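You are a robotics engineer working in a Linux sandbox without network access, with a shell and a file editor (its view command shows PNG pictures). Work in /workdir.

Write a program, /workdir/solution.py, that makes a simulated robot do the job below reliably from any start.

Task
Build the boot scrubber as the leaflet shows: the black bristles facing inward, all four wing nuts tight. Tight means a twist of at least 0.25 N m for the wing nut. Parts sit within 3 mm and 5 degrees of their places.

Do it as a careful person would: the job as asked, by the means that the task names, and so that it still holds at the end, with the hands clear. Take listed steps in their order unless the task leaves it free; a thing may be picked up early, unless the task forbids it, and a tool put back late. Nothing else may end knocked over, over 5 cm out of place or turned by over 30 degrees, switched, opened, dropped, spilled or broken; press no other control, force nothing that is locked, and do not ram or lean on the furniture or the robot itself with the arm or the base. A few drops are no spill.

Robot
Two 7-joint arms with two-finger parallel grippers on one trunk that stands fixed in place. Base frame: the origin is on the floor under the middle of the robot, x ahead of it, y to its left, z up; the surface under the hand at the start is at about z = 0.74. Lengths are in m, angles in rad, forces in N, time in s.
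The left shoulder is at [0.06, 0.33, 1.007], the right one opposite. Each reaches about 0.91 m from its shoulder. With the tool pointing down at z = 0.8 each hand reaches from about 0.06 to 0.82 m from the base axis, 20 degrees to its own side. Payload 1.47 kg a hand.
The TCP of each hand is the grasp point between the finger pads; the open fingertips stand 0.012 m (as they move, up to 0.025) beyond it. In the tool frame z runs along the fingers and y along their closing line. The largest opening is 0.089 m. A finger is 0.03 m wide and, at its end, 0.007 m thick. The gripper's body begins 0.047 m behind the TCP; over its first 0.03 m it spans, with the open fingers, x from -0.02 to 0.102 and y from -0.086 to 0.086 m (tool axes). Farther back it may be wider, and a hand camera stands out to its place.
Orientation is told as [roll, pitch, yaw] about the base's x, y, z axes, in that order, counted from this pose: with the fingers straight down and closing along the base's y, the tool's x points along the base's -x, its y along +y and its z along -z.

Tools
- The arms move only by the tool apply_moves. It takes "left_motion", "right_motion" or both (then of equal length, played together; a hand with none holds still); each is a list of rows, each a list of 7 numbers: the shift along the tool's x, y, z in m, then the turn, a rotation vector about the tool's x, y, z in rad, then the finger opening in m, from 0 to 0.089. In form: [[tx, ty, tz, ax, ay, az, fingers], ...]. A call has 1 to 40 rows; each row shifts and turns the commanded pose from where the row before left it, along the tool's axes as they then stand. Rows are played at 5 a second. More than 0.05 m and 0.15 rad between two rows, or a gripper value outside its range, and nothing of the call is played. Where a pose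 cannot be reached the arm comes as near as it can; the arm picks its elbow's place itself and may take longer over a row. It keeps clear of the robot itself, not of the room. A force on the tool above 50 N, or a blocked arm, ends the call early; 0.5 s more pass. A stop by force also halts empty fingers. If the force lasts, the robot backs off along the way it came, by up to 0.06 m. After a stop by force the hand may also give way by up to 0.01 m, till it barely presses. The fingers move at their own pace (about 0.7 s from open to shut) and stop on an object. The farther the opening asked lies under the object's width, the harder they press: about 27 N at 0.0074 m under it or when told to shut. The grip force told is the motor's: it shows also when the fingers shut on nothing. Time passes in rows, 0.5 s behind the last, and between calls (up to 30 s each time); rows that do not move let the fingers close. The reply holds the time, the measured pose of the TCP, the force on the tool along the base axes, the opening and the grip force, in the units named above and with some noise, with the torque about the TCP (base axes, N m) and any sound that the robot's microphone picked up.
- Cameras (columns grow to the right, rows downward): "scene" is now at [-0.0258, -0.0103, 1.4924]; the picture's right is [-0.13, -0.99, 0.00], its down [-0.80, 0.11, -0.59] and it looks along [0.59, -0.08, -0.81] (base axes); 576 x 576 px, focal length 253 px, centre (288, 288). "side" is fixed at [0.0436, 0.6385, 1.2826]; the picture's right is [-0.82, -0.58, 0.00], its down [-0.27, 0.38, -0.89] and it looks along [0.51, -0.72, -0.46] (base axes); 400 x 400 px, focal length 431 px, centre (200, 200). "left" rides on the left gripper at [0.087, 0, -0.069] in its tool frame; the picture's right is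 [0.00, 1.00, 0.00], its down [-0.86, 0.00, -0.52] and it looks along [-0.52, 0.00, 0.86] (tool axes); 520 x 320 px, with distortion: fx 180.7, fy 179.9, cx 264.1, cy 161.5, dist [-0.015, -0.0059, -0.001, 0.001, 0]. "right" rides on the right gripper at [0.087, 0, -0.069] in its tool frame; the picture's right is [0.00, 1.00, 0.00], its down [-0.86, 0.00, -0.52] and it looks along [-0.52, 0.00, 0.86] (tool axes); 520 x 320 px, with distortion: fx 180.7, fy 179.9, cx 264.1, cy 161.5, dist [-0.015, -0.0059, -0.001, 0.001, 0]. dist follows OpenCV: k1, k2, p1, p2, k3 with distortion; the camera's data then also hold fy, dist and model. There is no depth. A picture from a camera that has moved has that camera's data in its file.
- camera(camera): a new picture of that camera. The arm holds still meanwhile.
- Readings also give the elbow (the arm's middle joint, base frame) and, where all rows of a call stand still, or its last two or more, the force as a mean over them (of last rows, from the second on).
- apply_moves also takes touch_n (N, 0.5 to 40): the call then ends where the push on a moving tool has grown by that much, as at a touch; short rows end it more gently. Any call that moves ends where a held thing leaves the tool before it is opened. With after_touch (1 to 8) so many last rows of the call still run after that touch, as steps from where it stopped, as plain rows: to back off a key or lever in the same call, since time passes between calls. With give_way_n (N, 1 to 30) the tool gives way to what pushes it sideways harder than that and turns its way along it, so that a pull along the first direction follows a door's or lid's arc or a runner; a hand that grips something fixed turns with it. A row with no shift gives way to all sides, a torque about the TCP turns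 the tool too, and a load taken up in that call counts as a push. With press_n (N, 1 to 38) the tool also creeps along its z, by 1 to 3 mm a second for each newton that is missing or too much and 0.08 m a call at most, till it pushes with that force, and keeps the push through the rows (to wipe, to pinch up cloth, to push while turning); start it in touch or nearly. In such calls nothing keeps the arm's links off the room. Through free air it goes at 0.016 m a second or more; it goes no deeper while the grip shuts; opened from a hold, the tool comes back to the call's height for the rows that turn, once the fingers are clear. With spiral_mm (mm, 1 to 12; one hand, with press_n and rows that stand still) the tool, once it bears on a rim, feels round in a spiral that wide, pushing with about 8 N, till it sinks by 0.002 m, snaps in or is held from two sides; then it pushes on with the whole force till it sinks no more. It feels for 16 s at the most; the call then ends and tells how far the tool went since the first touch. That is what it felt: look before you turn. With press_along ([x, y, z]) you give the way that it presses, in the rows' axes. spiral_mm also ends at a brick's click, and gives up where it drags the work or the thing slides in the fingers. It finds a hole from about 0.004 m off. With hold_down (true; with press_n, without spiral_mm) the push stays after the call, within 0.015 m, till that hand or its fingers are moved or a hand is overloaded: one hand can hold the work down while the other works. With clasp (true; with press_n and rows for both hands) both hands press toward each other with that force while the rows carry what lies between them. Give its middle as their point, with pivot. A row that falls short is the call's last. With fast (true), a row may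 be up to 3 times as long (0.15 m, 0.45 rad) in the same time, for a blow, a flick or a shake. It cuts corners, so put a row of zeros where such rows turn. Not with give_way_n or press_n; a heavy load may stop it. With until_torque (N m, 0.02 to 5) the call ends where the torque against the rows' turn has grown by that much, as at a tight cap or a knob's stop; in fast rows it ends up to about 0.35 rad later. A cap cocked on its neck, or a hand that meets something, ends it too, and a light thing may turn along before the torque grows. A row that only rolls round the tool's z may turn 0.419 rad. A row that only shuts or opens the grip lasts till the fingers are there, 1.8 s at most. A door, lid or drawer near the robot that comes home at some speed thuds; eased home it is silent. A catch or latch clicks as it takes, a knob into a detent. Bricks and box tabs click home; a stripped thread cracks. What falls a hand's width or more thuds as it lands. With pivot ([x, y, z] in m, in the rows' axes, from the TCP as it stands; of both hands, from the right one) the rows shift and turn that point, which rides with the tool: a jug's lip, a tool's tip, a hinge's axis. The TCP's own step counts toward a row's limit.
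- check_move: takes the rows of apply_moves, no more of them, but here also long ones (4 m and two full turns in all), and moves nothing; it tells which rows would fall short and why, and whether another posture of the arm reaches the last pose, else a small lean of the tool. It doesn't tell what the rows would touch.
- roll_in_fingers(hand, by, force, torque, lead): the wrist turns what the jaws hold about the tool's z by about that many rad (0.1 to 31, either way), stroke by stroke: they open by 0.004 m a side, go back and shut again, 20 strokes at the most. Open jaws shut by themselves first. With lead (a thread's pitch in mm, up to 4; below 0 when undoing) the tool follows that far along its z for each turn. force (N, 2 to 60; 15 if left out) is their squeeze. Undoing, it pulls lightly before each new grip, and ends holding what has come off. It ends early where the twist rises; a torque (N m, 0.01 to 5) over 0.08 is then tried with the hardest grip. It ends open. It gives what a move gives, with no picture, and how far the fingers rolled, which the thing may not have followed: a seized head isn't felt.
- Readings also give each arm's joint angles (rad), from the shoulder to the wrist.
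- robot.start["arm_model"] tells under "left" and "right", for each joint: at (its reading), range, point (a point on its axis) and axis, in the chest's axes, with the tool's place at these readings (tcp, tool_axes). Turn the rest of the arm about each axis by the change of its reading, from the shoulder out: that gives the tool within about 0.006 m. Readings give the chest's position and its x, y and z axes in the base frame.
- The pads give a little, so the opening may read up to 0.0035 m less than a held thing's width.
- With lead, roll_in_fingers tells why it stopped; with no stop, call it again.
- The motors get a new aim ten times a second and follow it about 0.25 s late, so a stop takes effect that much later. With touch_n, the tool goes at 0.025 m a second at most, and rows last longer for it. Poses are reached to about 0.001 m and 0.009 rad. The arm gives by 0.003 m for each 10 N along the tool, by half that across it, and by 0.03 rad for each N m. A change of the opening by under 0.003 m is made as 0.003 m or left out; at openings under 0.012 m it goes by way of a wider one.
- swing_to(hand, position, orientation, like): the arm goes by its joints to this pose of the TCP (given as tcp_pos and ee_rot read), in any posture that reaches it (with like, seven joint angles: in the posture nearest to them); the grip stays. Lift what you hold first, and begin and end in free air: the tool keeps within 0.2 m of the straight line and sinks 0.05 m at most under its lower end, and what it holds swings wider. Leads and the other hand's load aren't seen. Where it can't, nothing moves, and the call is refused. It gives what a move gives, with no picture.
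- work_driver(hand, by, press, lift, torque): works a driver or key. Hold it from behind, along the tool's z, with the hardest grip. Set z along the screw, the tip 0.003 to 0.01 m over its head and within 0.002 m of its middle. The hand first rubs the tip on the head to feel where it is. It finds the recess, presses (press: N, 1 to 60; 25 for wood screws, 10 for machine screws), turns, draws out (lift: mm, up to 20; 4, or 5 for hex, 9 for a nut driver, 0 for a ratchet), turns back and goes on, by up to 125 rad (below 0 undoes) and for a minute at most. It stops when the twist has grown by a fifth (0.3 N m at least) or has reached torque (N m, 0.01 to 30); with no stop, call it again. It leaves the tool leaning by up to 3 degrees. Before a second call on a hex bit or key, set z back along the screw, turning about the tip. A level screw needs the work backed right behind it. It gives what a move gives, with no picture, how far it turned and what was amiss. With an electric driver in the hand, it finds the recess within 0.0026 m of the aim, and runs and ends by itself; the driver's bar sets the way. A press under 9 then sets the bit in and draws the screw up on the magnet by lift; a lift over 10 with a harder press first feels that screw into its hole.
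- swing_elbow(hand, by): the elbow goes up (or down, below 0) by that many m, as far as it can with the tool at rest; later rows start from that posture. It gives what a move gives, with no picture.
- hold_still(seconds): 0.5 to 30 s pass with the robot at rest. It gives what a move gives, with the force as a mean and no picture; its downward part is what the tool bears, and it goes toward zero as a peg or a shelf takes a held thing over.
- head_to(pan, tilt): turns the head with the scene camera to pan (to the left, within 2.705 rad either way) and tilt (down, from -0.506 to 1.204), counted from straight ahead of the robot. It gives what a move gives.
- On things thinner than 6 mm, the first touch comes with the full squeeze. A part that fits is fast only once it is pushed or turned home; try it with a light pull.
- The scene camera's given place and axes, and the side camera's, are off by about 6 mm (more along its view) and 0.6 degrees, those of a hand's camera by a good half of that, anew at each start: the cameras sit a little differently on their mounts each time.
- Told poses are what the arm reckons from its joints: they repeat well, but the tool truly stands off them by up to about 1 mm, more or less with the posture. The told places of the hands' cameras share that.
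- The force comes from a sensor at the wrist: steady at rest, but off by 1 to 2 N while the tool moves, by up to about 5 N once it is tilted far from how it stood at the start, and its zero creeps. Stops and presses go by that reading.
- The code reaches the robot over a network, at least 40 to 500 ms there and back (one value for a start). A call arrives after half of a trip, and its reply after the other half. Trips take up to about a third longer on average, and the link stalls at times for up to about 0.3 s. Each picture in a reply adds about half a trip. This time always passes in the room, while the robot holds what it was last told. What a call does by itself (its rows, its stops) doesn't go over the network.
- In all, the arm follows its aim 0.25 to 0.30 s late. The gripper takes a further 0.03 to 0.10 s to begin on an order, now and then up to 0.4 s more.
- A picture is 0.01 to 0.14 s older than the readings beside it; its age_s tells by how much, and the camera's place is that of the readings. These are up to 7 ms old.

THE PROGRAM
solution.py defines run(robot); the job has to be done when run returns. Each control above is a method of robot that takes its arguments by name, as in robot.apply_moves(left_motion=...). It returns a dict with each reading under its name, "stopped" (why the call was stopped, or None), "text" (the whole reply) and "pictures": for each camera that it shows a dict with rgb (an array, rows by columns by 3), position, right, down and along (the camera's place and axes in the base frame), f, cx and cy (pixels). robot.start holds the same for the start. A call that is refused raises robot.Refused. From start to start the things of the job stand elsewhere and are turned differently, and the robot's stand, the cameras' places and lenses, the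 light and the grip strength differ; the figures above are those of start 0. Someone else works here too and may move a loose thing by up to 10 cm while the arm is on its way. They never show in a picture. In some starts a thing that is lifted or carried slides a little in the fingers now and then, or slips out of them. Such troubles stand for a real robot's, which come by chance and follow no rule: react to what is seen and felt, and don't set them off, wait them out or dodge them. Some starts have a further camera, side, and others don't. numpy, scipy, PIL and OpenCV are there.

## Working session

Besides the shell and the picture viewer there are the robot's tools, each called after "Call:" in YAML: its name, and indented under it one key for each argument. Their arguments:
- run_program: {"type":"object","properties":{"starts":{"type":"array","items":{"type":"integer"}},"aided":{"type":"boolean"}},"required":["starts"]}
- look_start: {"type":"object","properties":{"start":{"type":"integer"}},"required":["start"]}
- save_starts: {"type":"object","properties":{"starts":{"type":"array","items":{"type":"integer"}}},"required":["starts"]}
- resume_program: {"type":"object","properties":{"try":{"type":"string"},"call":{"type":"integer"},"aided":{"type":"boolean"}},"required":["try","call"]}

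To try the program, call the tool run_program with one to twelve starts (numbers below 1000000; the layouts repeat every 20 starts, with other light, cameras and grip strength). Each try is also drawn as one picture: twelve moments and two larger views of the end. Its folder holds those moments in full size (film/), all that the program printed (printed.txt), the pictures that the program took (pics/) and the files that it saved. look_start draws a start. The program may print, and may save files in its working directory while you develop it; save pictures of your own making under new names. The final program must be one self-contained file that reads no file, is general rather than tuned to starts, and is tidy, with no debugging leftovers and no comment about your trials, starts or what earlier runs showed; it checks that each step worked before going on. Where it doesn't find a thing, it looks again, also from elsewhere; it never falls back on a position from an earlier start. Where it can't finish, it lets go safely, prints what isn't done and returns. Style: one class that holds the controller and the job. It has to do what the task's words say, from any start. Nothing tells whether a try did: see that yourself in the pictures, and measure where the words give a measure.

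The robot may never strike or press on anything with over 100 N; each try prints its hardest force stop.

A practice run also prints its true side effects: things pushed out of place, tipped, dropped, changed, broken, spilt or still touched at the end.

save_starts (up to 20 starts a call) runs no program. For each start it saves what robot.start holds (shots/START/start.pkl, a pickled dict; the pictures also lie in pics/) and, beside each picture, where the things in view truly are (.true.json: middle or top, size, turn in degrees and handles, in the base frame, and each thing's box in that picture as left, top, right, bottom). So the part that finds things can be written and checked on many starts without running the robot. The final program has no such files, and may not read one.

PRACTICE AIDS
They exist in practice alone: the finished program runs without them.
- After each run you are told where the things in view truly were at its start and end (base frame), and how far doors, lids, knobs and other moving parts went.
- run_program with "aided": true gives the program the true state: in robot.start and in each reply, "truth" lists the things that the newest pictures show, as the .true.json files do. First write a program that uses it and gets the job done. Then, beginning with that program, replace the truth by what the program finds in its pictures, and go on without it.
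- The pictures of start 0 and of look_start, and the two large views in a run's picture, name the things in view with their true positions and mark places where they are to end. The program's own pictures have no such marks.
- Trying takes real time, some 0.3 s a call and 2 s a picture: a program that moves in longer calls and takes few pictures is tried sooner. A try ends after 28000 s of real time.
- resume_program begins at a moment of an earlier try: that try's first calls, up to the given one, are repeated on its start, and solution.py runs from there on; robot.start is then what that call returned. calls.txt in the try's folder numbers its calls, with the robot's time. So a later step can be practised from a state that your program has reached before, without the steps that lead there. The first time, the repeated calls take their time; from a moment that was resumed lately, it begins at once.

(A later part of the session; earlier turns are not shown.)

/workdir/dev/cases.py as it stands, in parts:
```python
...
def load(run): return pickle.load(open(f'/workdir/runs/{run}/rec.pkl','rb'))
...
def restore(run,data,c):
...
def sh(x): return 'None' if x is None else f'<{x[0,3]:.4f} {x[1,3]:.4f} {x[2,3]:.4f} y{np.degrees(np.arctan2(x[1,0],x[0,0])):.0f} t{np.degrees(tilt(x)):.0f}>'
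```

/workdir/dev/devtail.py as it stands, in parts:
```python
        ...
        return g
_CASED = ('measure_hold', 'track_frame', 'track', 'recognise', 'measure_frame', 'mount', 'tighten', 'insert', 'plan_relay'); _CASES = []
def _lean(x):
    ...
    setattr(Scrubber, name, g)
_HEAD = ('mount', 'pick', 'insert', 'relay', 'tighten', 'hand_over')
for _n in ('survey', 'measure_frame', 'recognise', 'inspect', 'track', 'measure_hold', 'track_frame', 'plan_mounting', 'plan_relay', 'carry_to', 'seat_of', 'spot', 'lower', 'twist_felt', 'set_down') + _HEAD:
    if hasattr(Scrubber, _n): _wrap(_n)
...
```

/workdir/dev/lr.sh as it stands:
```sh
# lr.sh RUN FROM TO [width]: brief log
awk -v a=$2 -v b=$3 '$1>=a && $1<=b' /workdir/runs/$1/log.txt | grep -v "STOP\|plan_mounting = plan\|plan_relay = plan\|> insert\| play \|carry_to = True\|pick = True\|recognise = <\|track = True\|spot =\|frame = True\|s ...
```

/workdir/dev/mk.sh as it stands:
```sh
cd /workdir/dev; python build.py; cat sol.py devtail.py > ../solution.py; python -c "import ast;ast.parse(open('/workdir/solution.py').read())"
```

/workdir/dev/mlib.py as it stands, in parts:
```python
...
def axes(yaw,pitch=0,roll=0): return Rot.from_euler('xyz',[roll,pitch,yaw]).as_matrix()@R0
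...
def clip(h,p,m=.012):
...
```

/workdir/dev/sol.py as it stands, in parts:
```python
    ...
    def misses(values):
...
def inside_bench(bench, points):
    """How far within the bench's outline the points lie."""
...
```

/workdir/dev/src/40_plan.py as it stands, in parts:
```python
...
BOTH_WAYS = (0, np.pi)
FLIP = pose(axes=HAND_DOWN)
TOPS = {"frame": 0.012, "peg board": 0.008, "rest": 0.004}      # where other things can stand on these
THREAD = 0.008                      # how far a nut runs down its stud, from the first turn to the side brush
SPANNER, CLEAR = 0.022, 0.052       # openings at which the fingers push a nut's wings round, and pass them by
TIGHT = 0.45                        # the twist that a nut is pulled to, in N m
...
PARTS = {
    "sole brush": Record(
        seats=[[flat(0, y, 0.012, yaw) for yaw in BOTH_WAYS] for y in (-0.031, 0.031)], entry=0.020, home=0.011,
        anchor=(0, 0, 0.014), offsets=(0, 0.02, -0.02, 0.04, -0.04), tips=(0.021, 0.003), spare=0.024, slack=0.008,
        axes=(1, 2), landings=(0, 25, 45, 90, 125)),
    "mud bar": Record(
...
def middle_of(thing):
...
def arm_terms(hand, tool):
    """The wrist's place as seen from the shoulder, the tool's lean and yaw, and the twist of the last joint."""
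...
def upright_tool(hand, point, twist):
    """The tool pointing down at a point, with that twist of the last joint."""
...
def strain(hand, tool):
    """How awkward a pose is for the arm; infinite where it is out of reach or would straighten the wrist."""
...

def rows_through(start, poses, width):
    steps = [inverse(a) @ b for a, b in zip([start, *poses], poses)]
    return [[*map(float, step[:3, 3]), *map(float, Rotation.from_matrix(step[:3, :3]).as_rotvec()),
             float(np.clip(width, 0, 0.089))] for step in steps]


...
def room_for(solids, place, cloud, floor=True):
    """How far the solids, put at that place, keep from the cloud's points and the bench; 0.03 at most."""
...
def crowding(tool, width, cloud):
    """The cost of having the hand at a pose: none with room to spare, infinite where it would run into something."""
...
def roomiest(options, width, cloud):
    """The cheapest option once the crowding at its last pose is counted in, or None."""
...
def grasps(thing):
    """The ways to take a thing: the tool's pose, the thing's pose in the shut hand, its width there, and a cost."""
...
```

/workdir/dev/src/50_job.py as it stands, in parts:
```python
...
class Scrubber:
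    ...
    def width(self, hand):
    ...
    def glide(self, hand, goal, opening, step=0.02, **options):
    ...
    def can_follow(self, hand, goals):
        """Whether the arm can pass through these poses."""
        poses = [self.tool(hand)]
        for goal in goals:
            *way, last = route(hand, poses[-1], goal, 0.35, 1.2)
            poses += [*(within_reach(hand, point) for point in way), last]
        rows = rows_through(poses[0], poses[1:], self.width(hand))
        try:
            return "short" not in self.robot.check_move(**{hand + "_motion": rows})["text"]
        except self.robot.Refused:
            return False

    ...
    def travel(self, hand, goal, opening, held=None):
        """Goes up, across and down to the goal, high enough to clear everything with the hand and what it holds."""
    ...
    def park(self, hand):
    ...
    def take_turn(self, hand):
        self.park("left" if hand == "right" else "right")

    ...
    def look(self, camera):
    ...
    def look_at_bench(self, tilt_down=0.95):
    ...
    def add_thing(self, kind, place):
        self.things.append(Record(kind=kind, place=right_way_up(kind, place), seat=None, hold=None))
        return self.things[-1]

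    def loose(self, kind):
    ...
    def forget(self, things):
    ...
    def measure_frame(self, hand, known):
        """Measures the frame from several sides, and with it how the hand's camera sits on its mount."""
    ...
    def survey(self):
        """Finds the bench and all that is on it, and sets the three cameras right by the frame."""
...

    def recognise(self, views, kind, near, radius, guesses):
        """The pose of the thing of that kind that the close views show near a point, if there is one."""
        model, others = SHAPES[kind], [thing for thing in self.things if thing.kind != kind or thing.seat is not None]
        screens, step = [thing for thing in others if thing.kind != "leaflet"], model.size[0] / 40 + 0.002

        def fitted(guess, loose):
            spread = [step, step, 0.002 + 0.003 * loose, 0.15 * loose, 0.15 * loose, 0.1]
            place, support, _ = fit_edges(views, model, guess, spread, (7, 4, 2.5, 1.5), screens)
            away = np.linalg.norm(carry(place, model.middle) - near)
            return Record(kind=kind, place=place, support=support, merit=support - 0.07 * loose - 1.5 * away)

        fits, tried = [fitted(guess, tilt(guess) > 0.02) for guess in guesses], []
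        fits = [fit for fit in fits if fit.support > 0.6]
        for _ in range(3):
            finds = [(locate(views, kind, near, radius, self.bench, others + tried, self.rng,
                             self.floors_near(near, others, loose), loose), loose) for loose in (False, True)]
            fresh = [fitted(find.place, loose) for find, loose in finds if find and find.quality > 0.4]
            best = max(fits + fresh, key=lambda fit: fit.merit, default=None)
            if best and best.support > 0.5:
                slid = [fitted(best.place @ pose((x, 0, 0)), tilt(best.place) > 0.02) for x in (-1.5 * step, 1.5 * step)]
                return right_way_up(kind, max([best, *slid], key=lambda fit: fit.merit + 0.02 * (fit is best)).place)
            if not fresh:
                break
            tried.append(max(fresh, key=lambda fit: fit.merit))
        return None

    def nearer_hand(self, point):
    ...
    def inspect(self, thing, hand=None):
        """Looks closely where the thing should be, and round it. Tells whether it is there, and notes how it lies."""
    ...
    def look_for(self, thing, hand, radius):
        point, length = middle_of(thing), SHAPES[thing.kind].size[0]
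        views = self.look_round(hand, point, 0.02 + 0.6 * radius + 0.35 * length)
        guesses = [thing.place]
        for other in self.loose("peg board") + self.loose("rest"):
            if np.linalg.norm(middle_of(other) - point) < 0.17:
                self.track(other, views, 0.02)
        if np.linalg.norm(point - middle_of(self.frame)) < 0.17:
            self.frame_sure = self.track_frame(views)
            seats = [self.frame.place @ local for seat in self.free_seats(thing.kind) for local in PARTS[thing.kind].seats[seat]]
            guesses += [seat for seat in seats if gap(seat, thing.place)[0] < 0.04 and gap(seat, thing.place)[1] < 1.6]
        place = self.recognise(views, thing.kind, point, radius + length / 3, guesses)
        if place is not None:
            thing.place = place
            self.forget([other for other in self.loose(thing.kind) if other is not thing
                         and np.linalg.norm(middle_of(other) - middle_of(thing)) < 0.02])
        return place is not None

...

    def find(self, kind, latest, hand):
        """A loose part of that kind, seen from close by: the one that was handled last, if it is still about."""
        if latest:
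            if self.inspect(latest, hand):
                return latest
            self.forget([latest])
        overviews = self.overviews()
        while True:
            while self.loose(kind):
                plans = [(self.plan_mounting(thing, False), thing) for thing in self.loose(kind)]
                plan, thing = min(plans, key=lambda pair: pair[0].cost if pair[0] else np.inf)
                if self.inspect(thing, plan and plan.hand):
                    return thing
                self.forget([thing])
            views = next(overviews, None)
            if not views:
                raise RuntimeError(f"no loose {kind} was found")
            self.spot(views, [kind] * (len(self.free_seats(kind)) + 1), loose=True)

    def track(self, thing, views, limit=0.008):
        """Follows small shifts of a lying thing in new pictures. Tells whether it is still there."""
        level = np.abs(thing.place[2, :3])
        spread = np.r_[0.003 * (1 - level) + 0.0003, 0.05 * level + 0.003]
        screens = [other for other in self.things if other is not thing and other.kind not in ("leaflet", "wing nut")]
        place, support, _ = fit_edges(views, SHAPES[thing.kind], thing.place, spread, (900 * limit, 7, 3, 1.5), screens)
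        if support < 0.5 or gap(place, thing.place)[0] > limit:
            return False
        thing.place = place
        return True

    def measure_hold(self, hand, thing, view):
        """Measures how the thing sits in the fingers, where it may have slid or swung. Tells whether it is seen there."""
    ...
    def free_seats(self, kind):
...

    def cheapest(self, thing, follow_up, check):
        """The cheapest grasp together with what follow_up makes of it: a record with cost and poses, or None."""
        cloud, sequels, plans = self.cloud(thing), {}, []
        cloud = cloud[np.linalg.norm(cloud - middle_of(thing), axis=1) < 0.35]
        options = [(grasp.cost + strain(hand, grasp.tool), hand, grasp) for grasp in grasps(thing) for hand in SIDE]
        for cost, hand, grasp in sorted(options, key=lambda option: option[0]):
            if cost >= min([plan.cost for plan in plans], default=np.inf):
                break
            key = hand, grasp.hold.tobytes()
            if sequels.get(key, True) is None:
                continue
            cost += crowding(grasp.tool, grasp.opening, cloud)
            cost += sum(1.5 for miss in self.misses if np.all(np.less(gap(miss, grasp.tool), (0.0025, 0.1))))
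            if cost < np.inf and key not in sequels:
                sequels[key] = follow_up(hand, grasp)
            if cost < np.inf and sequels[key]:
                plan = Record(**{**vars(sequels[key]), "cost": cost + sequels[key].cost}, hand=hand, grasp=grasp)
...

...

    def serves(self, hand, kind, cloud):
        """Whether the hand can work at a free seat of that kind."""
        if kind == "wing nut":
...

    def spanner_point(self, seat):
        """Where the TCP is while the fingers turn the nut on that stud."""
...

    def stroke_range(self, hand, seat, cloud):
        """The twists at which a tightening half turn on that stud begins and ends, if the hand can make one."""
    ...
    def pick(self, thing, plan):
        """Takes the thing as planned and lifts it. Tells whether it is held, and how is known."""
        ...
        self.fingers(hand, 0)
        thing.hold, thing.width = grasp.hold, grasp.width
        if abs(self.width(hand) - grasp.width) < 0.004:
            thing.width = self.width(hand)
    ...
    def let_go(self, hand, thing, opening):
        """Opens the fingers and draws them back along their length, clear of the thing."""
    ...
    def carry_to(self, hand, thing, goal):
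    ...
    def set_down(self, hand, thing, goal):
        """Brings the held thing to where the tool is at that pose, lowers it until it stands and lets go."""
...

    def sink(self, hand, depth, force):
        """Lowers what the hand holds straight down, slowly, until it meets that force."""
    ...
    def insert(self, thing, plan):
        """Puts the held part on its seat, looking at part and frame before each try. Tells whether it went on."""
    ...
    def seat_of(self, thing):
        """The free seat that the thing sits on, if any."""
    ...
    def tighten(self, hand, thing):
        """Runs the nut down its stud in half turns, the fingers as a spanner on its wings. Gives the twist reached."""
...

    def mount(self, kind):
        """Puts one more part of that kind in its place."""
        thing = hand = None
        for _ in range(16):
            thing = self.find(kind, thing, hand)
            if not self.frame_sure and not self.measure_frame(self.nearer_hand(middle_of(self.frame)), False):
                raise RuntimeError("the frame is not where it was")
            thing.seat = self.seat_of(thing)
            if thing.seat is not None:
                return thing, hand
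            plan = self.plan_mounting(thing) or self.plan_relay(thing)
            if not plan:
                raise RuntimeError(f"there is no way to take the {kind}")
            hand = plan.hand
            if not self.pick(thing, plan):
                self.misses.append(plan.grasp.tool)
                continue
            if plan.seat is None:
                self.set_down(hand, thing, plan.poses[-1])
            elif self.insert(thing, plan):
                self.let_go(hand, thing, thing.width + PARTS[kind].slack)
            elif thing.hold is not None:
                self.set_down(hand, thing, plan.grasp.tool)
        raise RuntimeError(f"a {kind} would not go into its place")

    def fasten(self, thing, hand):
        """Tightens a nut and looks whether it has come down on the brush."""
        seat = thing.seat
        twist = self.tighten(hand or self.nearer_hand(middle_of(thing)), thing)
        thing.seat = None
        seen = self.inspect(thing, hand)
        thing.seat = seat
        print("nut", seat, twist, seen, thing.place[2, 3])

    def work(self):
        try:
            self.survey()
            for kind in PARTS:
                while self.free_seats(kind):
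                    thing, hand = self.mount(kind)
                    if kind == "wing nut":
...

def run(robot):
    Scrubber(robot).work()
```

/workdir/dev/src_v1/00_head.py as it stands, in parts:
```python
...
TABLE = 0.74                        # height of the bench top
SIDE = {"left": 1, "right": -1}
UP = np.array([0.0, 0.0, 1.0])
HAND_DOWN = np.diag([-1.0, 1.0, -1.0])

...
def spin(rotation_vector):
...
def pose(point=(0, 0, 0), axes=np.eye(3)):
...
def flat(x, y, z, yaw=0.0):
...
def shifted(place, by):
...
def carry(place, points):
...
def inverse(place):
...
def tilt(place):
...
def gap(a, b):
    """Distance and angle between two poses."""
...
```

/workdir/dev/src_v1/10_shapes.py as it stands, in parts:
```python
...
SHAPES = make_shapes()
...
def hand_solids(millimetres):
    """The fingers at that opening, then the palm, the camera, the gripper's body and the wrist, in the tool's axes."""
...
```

```bash
cd /workdir/dev; cp -r src src_v2; python - <<'E'
p='src/40_plan.py'; s=open(p).read()
s=s.replace('''def rows_through(start, poses, width):
    steps = [inverse(a) @ b for a, b in zip([start, *poses], poses)]
    return [[*map(float, step[:3, 3]), *map(float, Rotation.from_matrix(step[:3, :3]).as_rotvec()),
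             float(np.clip(width, 0, 0.089))] for step in steps]
''','''def rows_through(start, poses, width, longest=(0.048, 0.145)):
    """Rows that lead the tool through the poses; a step that is too long for one row is split."""
    rows = []
    for a, b in zip([start, *poses], poses):
        count = int(np.divide(gap(a, b), longest).max()) + 1
        step = inverse(a) @ b
        turn = Rotation.from_matrix(step[:3, :3]).as_rotvec() / count
        rows += [[*(step[:3, 3] / count @ spin(turn * k)).tolist(), *turn.tolist(), float(np.clip(width, 0, 0.089))]
                 for k in range(count)]
    return rows
''')
s=s.replace('''FLIP = pose(axes=HAND_DOWN)
''','''FLIP = pose(axes=HAND_DOWN)
MEETING = (0.38, 0, 0.96)           # where one hand passes a part to the other
''')
open(p,'w').write(s)
p='src/00_head.py'; s=open(p).read()
s=s.replace('''SIDE = {"left": 1, "right": -1}
''','''SIDE = {"left": 1, "right": -1}
OTHER = {"left": "right", "right": "left"}
''')
open(p,'w').write(s)

p='src/50_job.py'; s=open(p).read()
s=s.replace('''        """Whether the arm can pass through these poses."""
        poses = [self.tool(hand)]''','''        """Whether the arm can pass through these poses."""
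        self.take_turn(hand)
        poses = [self.tool(hand)]''')
s=s.replace("rows = rows_through(poses[0], poses[1:], self.width(hand))","rows = rows_through(poses[0], poses[1:], self.width(hand), np.inf)")
s=s.replace('''self.park("left" if hand == "right" else "right")''','self.park(OTHER[hand])')
s=s.replace('''    def recognise(self, views, kind, near, radius, guesses):
        """The pose of the thing of that kind that the close views show near a point, if there is one."""
        model, others = SHAPES[kind], [thing for thing in self.things if thing.kind != kind or thing.seat is not None]
        screens, step = [thing for thing in others if thing.kind != "leaflet"], model.size[0] / 40 + 0.002
''','''    def recognise(self, views, thing, radius, guesses):
        """The pose in which the close views show the thing, within that radius of its believed place, if they do."""
        kind, model, near = thing.kind, SHAPES[thing.kind], middle_of(thing)
        others = [other for other in self.things if other is not thing]
        screens = [other for other in others if other.kind not in ("leaflet", "wing nut")]
        step = model.size[0] / 40 + 0.002
''')
s=s.replace("self.recognise(views, thing.kind, point, radius + length / 3, guesses)","self.recognise(views, thing, radius + length / 3, guesses)")

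i=s.index('    def find(self, kind, latest, hand):'); j=s.index('    def track(self, thing, views')
s=s[:i]+'''    def find(self, kind, latest):
        """A loose part of that kind, seen from close by: the one that was handled last, if it is still about."""
        if latest:
            if self.inspect(latest, latest.hand):
                return latest
            self.forget([latest])
            self.spot([self.look_at_bench()], [kind], loose=True)
        overviews = self.overviews()
        while True:
            while self.loose(kind):
                plans = [(self.plan_mounting(thing, False), thing) for thing in self.loose(kind)]
                plan, thing = min(plans, key=lambda pair: pair[0].cost if pair[0] else np.inf)
                if self.inspect(thing, plan and plan.hand):
                    return thing
                self.forget([thing])
            views = next(overviews, None)
            if not views:
                raise RuntimeError(f"no loose {kind} was found")
            self.spot(views, [kind] * (len(self.free_seats(kind)) + 1), loose=True)

'''+s[j:]
s=s.replace("seat=None, hold=None))","seat=None, hand=None, hold=None))")

i=s.index('    def cheapest(self, thing, follow_up, check):'); j=s.index('    def serves(self, hand, kind, cloud):')
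s=s[:i]+'''    def cheapest(self, thing, follow_up, check=True):
        """The cheapest grasp together with what follow_up makes of it: a record with a cost and poses, or None."""
        cloud, sequels, best = self.cloud(thing), {}, Record(cost=np.inf)
        cloud = cloud[np.linalg.norm(cloud - middle_of(thing), axis=1) < 0.35]
        options = [(grasp.cost + strain(hand, grasp.tool), hand, grasp) for grasp in grasps(thing) for hand in SIDE]
        for cost, hand, grasp in sorted(options, key=lambda option: option[0]):
            key = hand, grasp.hold.tobytes()
            if cost >= best.cost or sequels.get(key, True) is None:
                continue
            cost += crowding(grasp.tool, grasp.opening, cloud)
            cost += sum(1.5 for miss in self.misses if np.all(np.less(gap(miss, grasp.tool), (0.0025, 0.1))))
            if cost < best.cost and key not in sequels:
                sequels[key] = follow_up(hand, grasp)
            if cost < best.cost and sequels[key] and cost + sequels[key].cost < best.cost and (
                    not check or self.can_follow(hand, [grasp.tool, *sequels[key].poses])):
                best = Record(**{**vars(sequels[key]), "cost": cost + sequels[key].cost}, hand=hand, grasp=grasp)
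        return best if best.cost < np.inf else None

    def seatings(self, thing):
        """A function that tells how a hand with a given grasp on the thing best puts it on a free seat."""
        part, cloud = PARTS[thing.kind], self.cloud(thing)
        seats = {hand: [seat for seat in self.free_seats(thing.kind) if self.serves(hand, thing.kind, seat, cloud)]
                 for hand in SIDE}

        def seating(hand, grasp):
            if grasp.axis != part.axes[0] or tilt(FLIP @ grasp.hold) > 0.55:
                return None
            options = []
            for seat, local in ((seat, local) for seat in seats[hand] for local in part.seats[seat]):
                tool = self.frame.place @ local @ inverse(grasp.hold)
                over = shifted(tool, UP * (part.entry + 0.004))
                cost = max(strain(hand, tool), strain(hand, over)) + 2 * gap(tool, grasp.tool)[0]
                cost += 0.1 * abs(arm_terms(hand, tool).twist - arm_terms(hand, grasp.tool).twist)
                options.append(Record(cost=cost, seat=seat, local=local, poses=[over, tool], onward=None))
            return roomiest(options, grasp.width + part.slack, cloud)

        return seating

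    def free_spots(self, thing):
        """Well spread points of the bench with room all round, each with a cost, the nearest first."""
        cloud = self.cloud(thing)
        spots = np.array(list(itertools.product(np.arange(0.25, 0.72, 0.025), np.arange(-0.6, 0.6, 0.025), [TABLE])))
        room = KDTree(cloud[cloud[:, 2] < TABLE + 0.1, :2]).query(spots[:, :2])[0]
        room = np.minimum(room, inside_bench(self.bench, spots)) - SHAPES[thing.kind].size[0] / 2
        costs = 3 * np.linalg.norm(spots - middle_of(thing), axis=1) + 60 * np.maximum(0.045 - room, 0)
        chosen = []
        for k in np.argsort(costs):
            if room[k] > 0.012 and all(np.linalg.norm(spots[k] - spot) > 0.06 for _, spot in chosen):
                chosen.append((costs[k], spots[k]))
        return chosen

    def landings(self, thing):
        """Likewise for setting it down: upright or nearer to that, else in the open; if it is upright, for a hand
        that can mount it."""
        part, cloud, model = PARTS[thing.kind], self.cloud(thing), SHAPES[thing.kind]
        spots, now = self.free_spots(thing), np.degrees(tilt(thing.place))
        attitudes = [(angle / 25 + 4 * (angle > 60), spin((sign * np.radians(angle), 0, 0)))
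                     for angle in part.landings if angle < now - 25 or not angle for sign in (1, -1)[:1 + bool(angle)]]
        if now > 8:
            attitudes.append((12, thing.place[:3, :3]))
        if now < 8 or thing.hold is not None:
            hands = {hand for hand in SIDE for seat in self.free_seats(thing.kind)
                     if self.serves(hand, thing.kind, seat, cloud)}
            spots = [(cost, spot) for cost, spot in spots if np.linalg.norm(spot - middle_of(thing)) > 0.05 and any(
                strain(hand, upright_tool(hand, spot + UP * 0.1, 3)) < 0.5 for hand in hands)]

        def landing(hand, grasp):
            opening, options = grasp.width + part.slack, []
            fingers = carry(inverse(grasp.hold), hand_points(opening))
            for cost, attitude in attitudes:
                foot = (model.corners @ attitude[2]).min()
                drop = max(foot - (fingers @ attitude[2]).min() + 0.001, 0)
                tool = pose(UP * (drop - foot) - attitude @ model.middle * (1, 1, 0), attitude) @ inverse(grasp.hold)
                if drop < 0.008 and tool[2, 2] < -0.42:
                    options += [Record(cost=cost + 200 * drop + far + strain(hand, goal), seat=None, onward=None,
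                                       poses=[shifted(goal, UP * 0.02), goal])
                                for far, spot in spots[:24] for yaw in np.arange(12) * np.pi / 6
                                for goal in [flat(*spot, yaw) @ tool]]
            return roomiest(options, opening, cloud)

        return landing

    def passings(self, thing):
        """Likewise for passing a long part that lies on its side to the other hand, which takes it the right way."""
        part, seating = PARTS[thing.kind], self.seatings(thing)
        takings = [grasp for grasp in grasps(Record(kind=thing.kind, place=np.eye(4)))
                   if grasp.axis == part.axes[0] and grasp.tool[2, 2] < -0.999 and grasp.opening > grasp.width + 0.02]

        def passing(hand, grasp):
            options = []
            for yaw, taking in itertools.product(BOTH_WAYS, takings):
                tool = pose(MEETING, spin((-SIDE[hand] * np.pi / 4, 0, 0)) @ spin(UP * yaw) @ HAND_DOWN)
                taker = tool @ grasp.hold @ inverse(taking.hold)
                cost = taking.cost + strain(hand, tool) + strain(OTHER[hand], taker)
                if cost < np.inf and taker[2, 2] < -0.55 and room_for(
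                        hand_solids(round(1000 * taking.opening)), taker, carry(tool, hand_points(grasp.opening))) > 0.024:
                    cost += 4 * (not seating(OTHER[hand], taking))
                    options.append(Record(cost=cost, seat=None, poses=[tool], onward=taking))
            return min(options, key=lambda option: option.cost, default=None)

        return passing

    def plan_mounting(self, thing, check=True):
        return self.cheapest(thing, self.seatings(thing), check)

    def plan_detour(self, thing):
        """What to do with a part that cannot be put on a seat the way it lies."""
        on_its_side = thing.kind != "wing nut" and abs(thing.place[2, 2]) < 0.5
        return on_its_side and self.cheapest(thing, self.passings(thing)) or self.cheapest(thing, self.landings(thing))

'''+s[j:]
i=s.index('    def serves(self, hand, kind, cloud):'); j=s.index('    def spanner_point(self, seat):')
s=s[:i]+'''    def serves(self, hand, kind, seat, cloud):
        """Whether the hand can work at that seat."""
        if kind == "wing nut":
            return self.stroke_range(hand, seat, cloud) is not None
        over = (self.frame.place @ PARTS[kind].seats[seat][0])[:3, 3] + UP * 0.08
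        return arm_terms(hand, upright_tool(hand, over, 3)).radius < 0.73

'''+s[j:]
s=s.replace("""        thing.hold, thing.width = grasp.hold, grasp.width
        if abs""","""        thing.hold, thing.width, thing.taken_at = grasp.hold, grasp.width, goal
        if abs""")
s=s.replace('''    def sink(self, hand, depth, force):''','''    def pass_on(self, thing, plan):
        """Holds the part out to the other hand. Gives that hand's plan for it, if it has got it."""
        giver, taker, taking = plan.hand, OTHER[plan.hand], plan.onward
        if not self.carry_to(giver, thing, plan.poses[-1]) or not self.measure_hold(giver, thing, self.look(giver)):
            return None
        goal = thing.place @ inverse(taking.hold)
        self.travel(taker, goal @ pose((0, 0, -0.08)), taking.opening)
        self.glide(taker, goal, taking.opening, 0.008, touch_n=5)
        if gap(self.tool(taker), goal)[0] < 0.004:
            self.fingers(taker, 0)
        taken = abs(self.width(taker) - taking.width) < 0.004
        free, opening = (giver, plan.grasp.opening) if taken else (taker, taking.opening)
        self.fingers(free, opening)
        self.glide(free, self.tool(free) @ pose((0, 0, -0.08)), opening)
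        self.park(free)
        if not taken:
            return None
        thing.hand, thing.hold, thing.width = taker, taking.hold, self.width(taker)
        onward = self.seatings(thing)(taker, taking) or self.landings(thing)(taker, taking)
        if onward:
            thing.taken_at = getattr(self.landings(thing)(taker, taking), "poses", [thing.taken_at])[-1]
        return onward and Record(**vars(onward), hand=taker, grasp=taking)

    def sink(self, hand, depth, force):''')
i=s.index('    def mount(self, kind):'); j=s.index('def run(robot):')
s=s[:i]+'''    def mount(self, kind):
        """Puts one more part of that kind in its place."""
        thing = None
        for _ in range(20):
            thing = self.find(kind, thing)
            if not self.frame_sure and not self.measure_frame(self.nearer_hand(middle_of(self.frame)), False):
                raise RuntimeError("the frame is not where it was")
            thing.seat = self.seat_of(thing)
            if thing.seat is not None and (kind != "wing nut" or self.fasten(thing)):
                return
            plan = self.plan_mounting(thing) or self.plan_detour(thing)
            if not plan:
                raise RuntimeError(f"there is no way to take the {kind}")
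            thing.hand = plan.hand
            if not self.pick(thing, plan):
                self.misses.append(plan.grasp.tool)
                continue
            plan = self.pass_on(thing, plan) if plan.onward else plan
            if plan and plan.seat is None:
                self.set_down(plan.hand, thing, plan.poses[-1])
            elif plan and self.insert(thing, plan):
                self.let_go(plan.hand, thing, thing.width + PARTS[kind].slack)
            self.put_back(thing)
        raise RuntimeError(f"a {kind} would not go into its place")

    def put_back(self, thing):
        if thing.hold is not None:
            self.set_down(thing.hand, thing, thing.taken_at)

    def fasten(self, thing):
        """Tightens a nut and looks whether it has come down on the brush. Tells whether it is tight."""
        seat, cloud = thing.seat, self.cloud(thing)
        hands = [hand for hand in (thing.hand, *SIDE) if hand and self.serves(hand, thing.kind, seat, cloud)]
        if not hands:
            raise RuntimeError("a wing nut is out of reach")
        twist = self.tighten(hands[0], thing)
        thing.seat, tightened = None, thing.place
        seen = self.inspect(thing, hands[0]) and self.seat_of(thing) == seat
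        if twist < TIGHT:
            return False
        if seen and thing.place[2, 3] > tightened[2, 3] + THREAD / 2:
            print("A wing nut is tight before it has come down on the brush.")
        thing.seat, thing.place = seat, thing.place if seen else tightened
        return True

    def work(self):
        try:
            self.survey()
            for kind in PARTS:
                while self.free_seats(kind):
                    self.mount(kind)
            print("The boot scrubber is built.")
        except (RuntimeError, self.robot.Refused) as trouble:
            left = ", ".join(f"{len(self.free_seats(kind))} {kind}" for kind in PARTS if self.free_seats(kind))
            print(f"Not finished, because {trouble}. Still to be mounted: {left}.")
            for thing in self.things:
                self.put_back(thing)
        for hand in SIDE:
            self.park(hand)


'''+s[j:]
open(p,'w').write(s)
p='src/10_shapes.py'; s=open(p).read()
s+='''
def hand_points(opening):
    return np.vstack([solid.wire for solid in hand_solids(round(1000 * opening))])

'''
open(p,'w').write(s)
p='devtail.py'; s=open(p).read()
s=s.replace("'insert', 'plan_relay'); _CASES","'insert', 'plan_detour'); _CASES").replace("'plan_mounting', 'plan_relay',","'plan_mounting', 'plan_detour', 'fasten',").replace("'hand_over')","'pass_on')")
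open(p,'w').write(s)
E
sed -i 's/plan_relay = plan/plan_detour = plan/' lr.sh; sh mk.sh; cat > t_x.py <<'E'
from cases import *
import time
run='012_start0'; data=load(run)
c=[c for c in data[2] if c['name']=='mount' and c['args'][0]=='mud bar'][0]
job,_=restore(run,data,c); job.take_turn=lambda h:None
for t in job.things: t.hand=None
for kind in ('mud bar','side brush','sole brush'):
  for roll in (90,-90,180):
    if roll==180 and kind!='sole brush': continue
    for x,y,yaw in ((0.45,0.33,0.3),(0.33,0.1,1.5),(0.5,-0.3,2.4)):
        job.things=[t for t in job.things if t.seat is not None or t.kind in('frame','leaflet')]
        if kind=='sole brush': job.things=[t for t in job.things if t.seat is None]
        att=spin((np.radians(roll),0,0)); t=job.add_thing(kind,flat(x,y,TABLE-(SHAPES[kind].corners@att[2]).min(),yaw)@pose(axes=att))
        t0=time.time(); p=job.plan_mounting(t) or job.plan_detour(t)
        print(kind,roll,x,y,p and (p.hand,round(p.cost,1),'ax',p.grasp.axis,sh(p.grasp.tool),sh(FLIP@p.grasp.hold),sh(p.poses[-1]@p.grasp.hold),p.onward and sh(FLIP@p.onward.hold)),round(time.time()-t0,1))
E
python t_x.py
```

```text
mud bar 90 0.45 0.33 ('left', np.float64(12.0), 'ax', 2, '<0.4566 0.3085 0.7643 y17 t180>', '<0.0000 -0.0225 -0.0213 y-180 t90>', '<0.4434 0.3215 0.7430 y17 t90>', None) 2.1
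mud bar 90 0.33 0.1 ('left', np.float64(12.4), 'ax', 2, '<0.3524 0.0984 0.7643 y86 t180>', '<0.0000 -0.0225 -0.0213 y-180 t90>', '<0.4276 0.1766 0.7430 y86 t90>', None) 2.8
mud bar 90 0.5 -0.3 ('right', np.float64(12.1), 'ax', 2, '<0.5152 -0.2834 0.7643 y138 t180>', '<0.0000 -0.0225 -0.0213 y-180 t90>', '<0.5098 -0.3166 0.7430 y138 t90>', None) 2.1
mud bar -90 0.45 0.33 ('left', np.float64(12.0), 'ax', 2, '<0.4434 0.3515 0.7643 y17 t180>', '<0.0000 0.0225 -0.0213 y-180 t90>', '<0.4566 0.3285 0.7430 y17 t90>', None) 1.8
mud bar -90 0.33 0.1 ('left', np.float64(12.5), 'ax', 2, '<0.3076 0.1016 0.7643 y-94 t180>', '<0.0000 -0.0225 -0.0213 y0 t90>', '<0.4724 0.1734 0.7430 y86 t90>', None) 2.9
mud bar -90 0.5 -0.3 ('right', np.float64(12.0), 'ax', 2, '<0.4848 -0.3166 0.7643 y-42 t180>', '<0.0000 -0.0225 -0.0213 y0 t90>', '<0.4902 -0.3084 0.7430 y138 t90>', None) 2.1
side brush 90 0.45 0.33 ('left', np.float64(5.0), 'ax', 2, '<0.4559 0.3109 0.7924 y17 t180>', '<0.0000 -0.0200 -0.0384 y-180 t90>', '<0.4750 0.2979 0.7470 y0 t30>', None) 9.2
side brush 90 0.33 0.1 ('left', np.float64(5.4), 'ax', 2, '<0.3499 0.0986 0.7924 y86 t180>', '<0.0000 -0.0200 -0.0384 y-180 t90>', '<0.4761 0.1982 0.7470 y30 t30>', None) 11.9
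side brush 90 0.5 -0.3 ('right', np.float64(5.1), 'ax', 2, '<0.5135 -0.2853 0.7924 y138 t180>', '<0.0000 -0.0200 -0.0384 y-180 t90>', '<0.5239 -0.3232 0.7470 y-150 t30>', None) 9.6
side brush -90 0.45 0.33 ('left', np.float64(5.5), 'ax', 2, '<0.4441 0.3491 0.7918 y17 t180>', '<0.0000 0.0200 -0.0098 y-180 t90>', '<0.4750 0.3279 0.7592 y0 t30>', None) 9.4
side brush -90 0.33 0.1 ('left', np.float64(6.0), 'ax', 2, '<0.3101 0.1014 0.7918 y-94 t180>', '<0.0000 -0.0200 -0.0098 y0 t90>', '<0.4750 0.1779 0.7592 y0 t30>', None) 15.1
side brush -90 0.5 -0.3 ('right', np.float64(5.5), 'ax', 2, '<0.4865 -0.3147 0.7918 y-42 t180>', '<0.0000 -0.0200 -0.0098 y0 t90>', '<0.4861 -0.3442 0.7592 y30 t30>', None) 10.5
sole brush 90 0.45 0.33 ('left', np.float64(3.5), 'ax', 2, '<0.4562 0.3099 0.7806 y17 t180>', '<0.0000 -0.0210 -0.0156 y-180 t90>', '<0.4750 0.3148 0.7577 y0 t45>', None) 4.3
sole brush 90 0.33 0.1 ('left', np.float64(3.9), 'ax', 2, '<0.3509 0.0985 0.7806 y86 t180>', '<0.0000 -0.0210 -0.0156 y-180 t90>', '<0.4824 0.1872 0.7577 y-150 t45>', None) 5.2
sole brush 90 0.5 -0.3 ('right', np.float64(3.5), 'ax', 2, '<0.5142 -0.2845 0.7806 y138 t180>', '<0.0000 -0.0210 -0.0156 y-180 t90>', '<0.5324 -0.3378 0.7577 y-150 t45>', None) 4.6
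sole brush -90 0.45 0.33 ('left', np.float64(3.5), 'ax', 2, '<0.4438 0.3501 0.7806 y17 t180>', '<0.0000 0.0210 -0.0156 y-180 t90>', '<0.4878 0.3574 0.7577 y120 t45>', None) 3.5
sole brush -90 0.33 0.1 ('left', np.float64(4.0), 'ax', 2, '<0.3091 0.1015 0.7806 y86 t180>', '<-0.0000 0.0210 -0.0156 y-180 t90>', '<0.4750 0.1852 0.7577 y0 t45>', None) 6.9
sole brush -90 0.5 -0.3 ('right', np.float64(3.5), 'ax', 2, '<0.4858 -0.3155 0.7806 y-42 t180>', '<0.0000 -0.0210 -0.0156 y0 t90>', '<0.4824 -0.3378 0.7577 y30 t45>', None) 4.5
sole brush 180 0.45 0.33 ('left', np.float64(11.1), 'ax', 1, '<0.4500 0.3300 0.7826 y17 t180>', '<0.0000 0.0000 -0.0006 y-180 t180>', '<0.4750 0.3078 0.7823 y0 t125>', None) 6.2
sole brush 180 0.33 0.1 ('left', np.float64(11.5), 'ax', 1, '<0.3300 0.1000 0.7826 y86 t180>', '<0.0000 0.0000 -0.0006 y-180 t180>', '<0.4750 0.1828 0.7823 y0 t125>', None) 7.7
sole brush 180 0.5 -0.3 ('right', np.float64(11.1), 'ax', 1, '<0.5000 -0.3000 0.7826 y138 t180>', '<0.0000 0.0000 -0.0006 y-180 t180>', '<0.4914 -0.3101 0.7823 y30 t125>', None) 6.0
```

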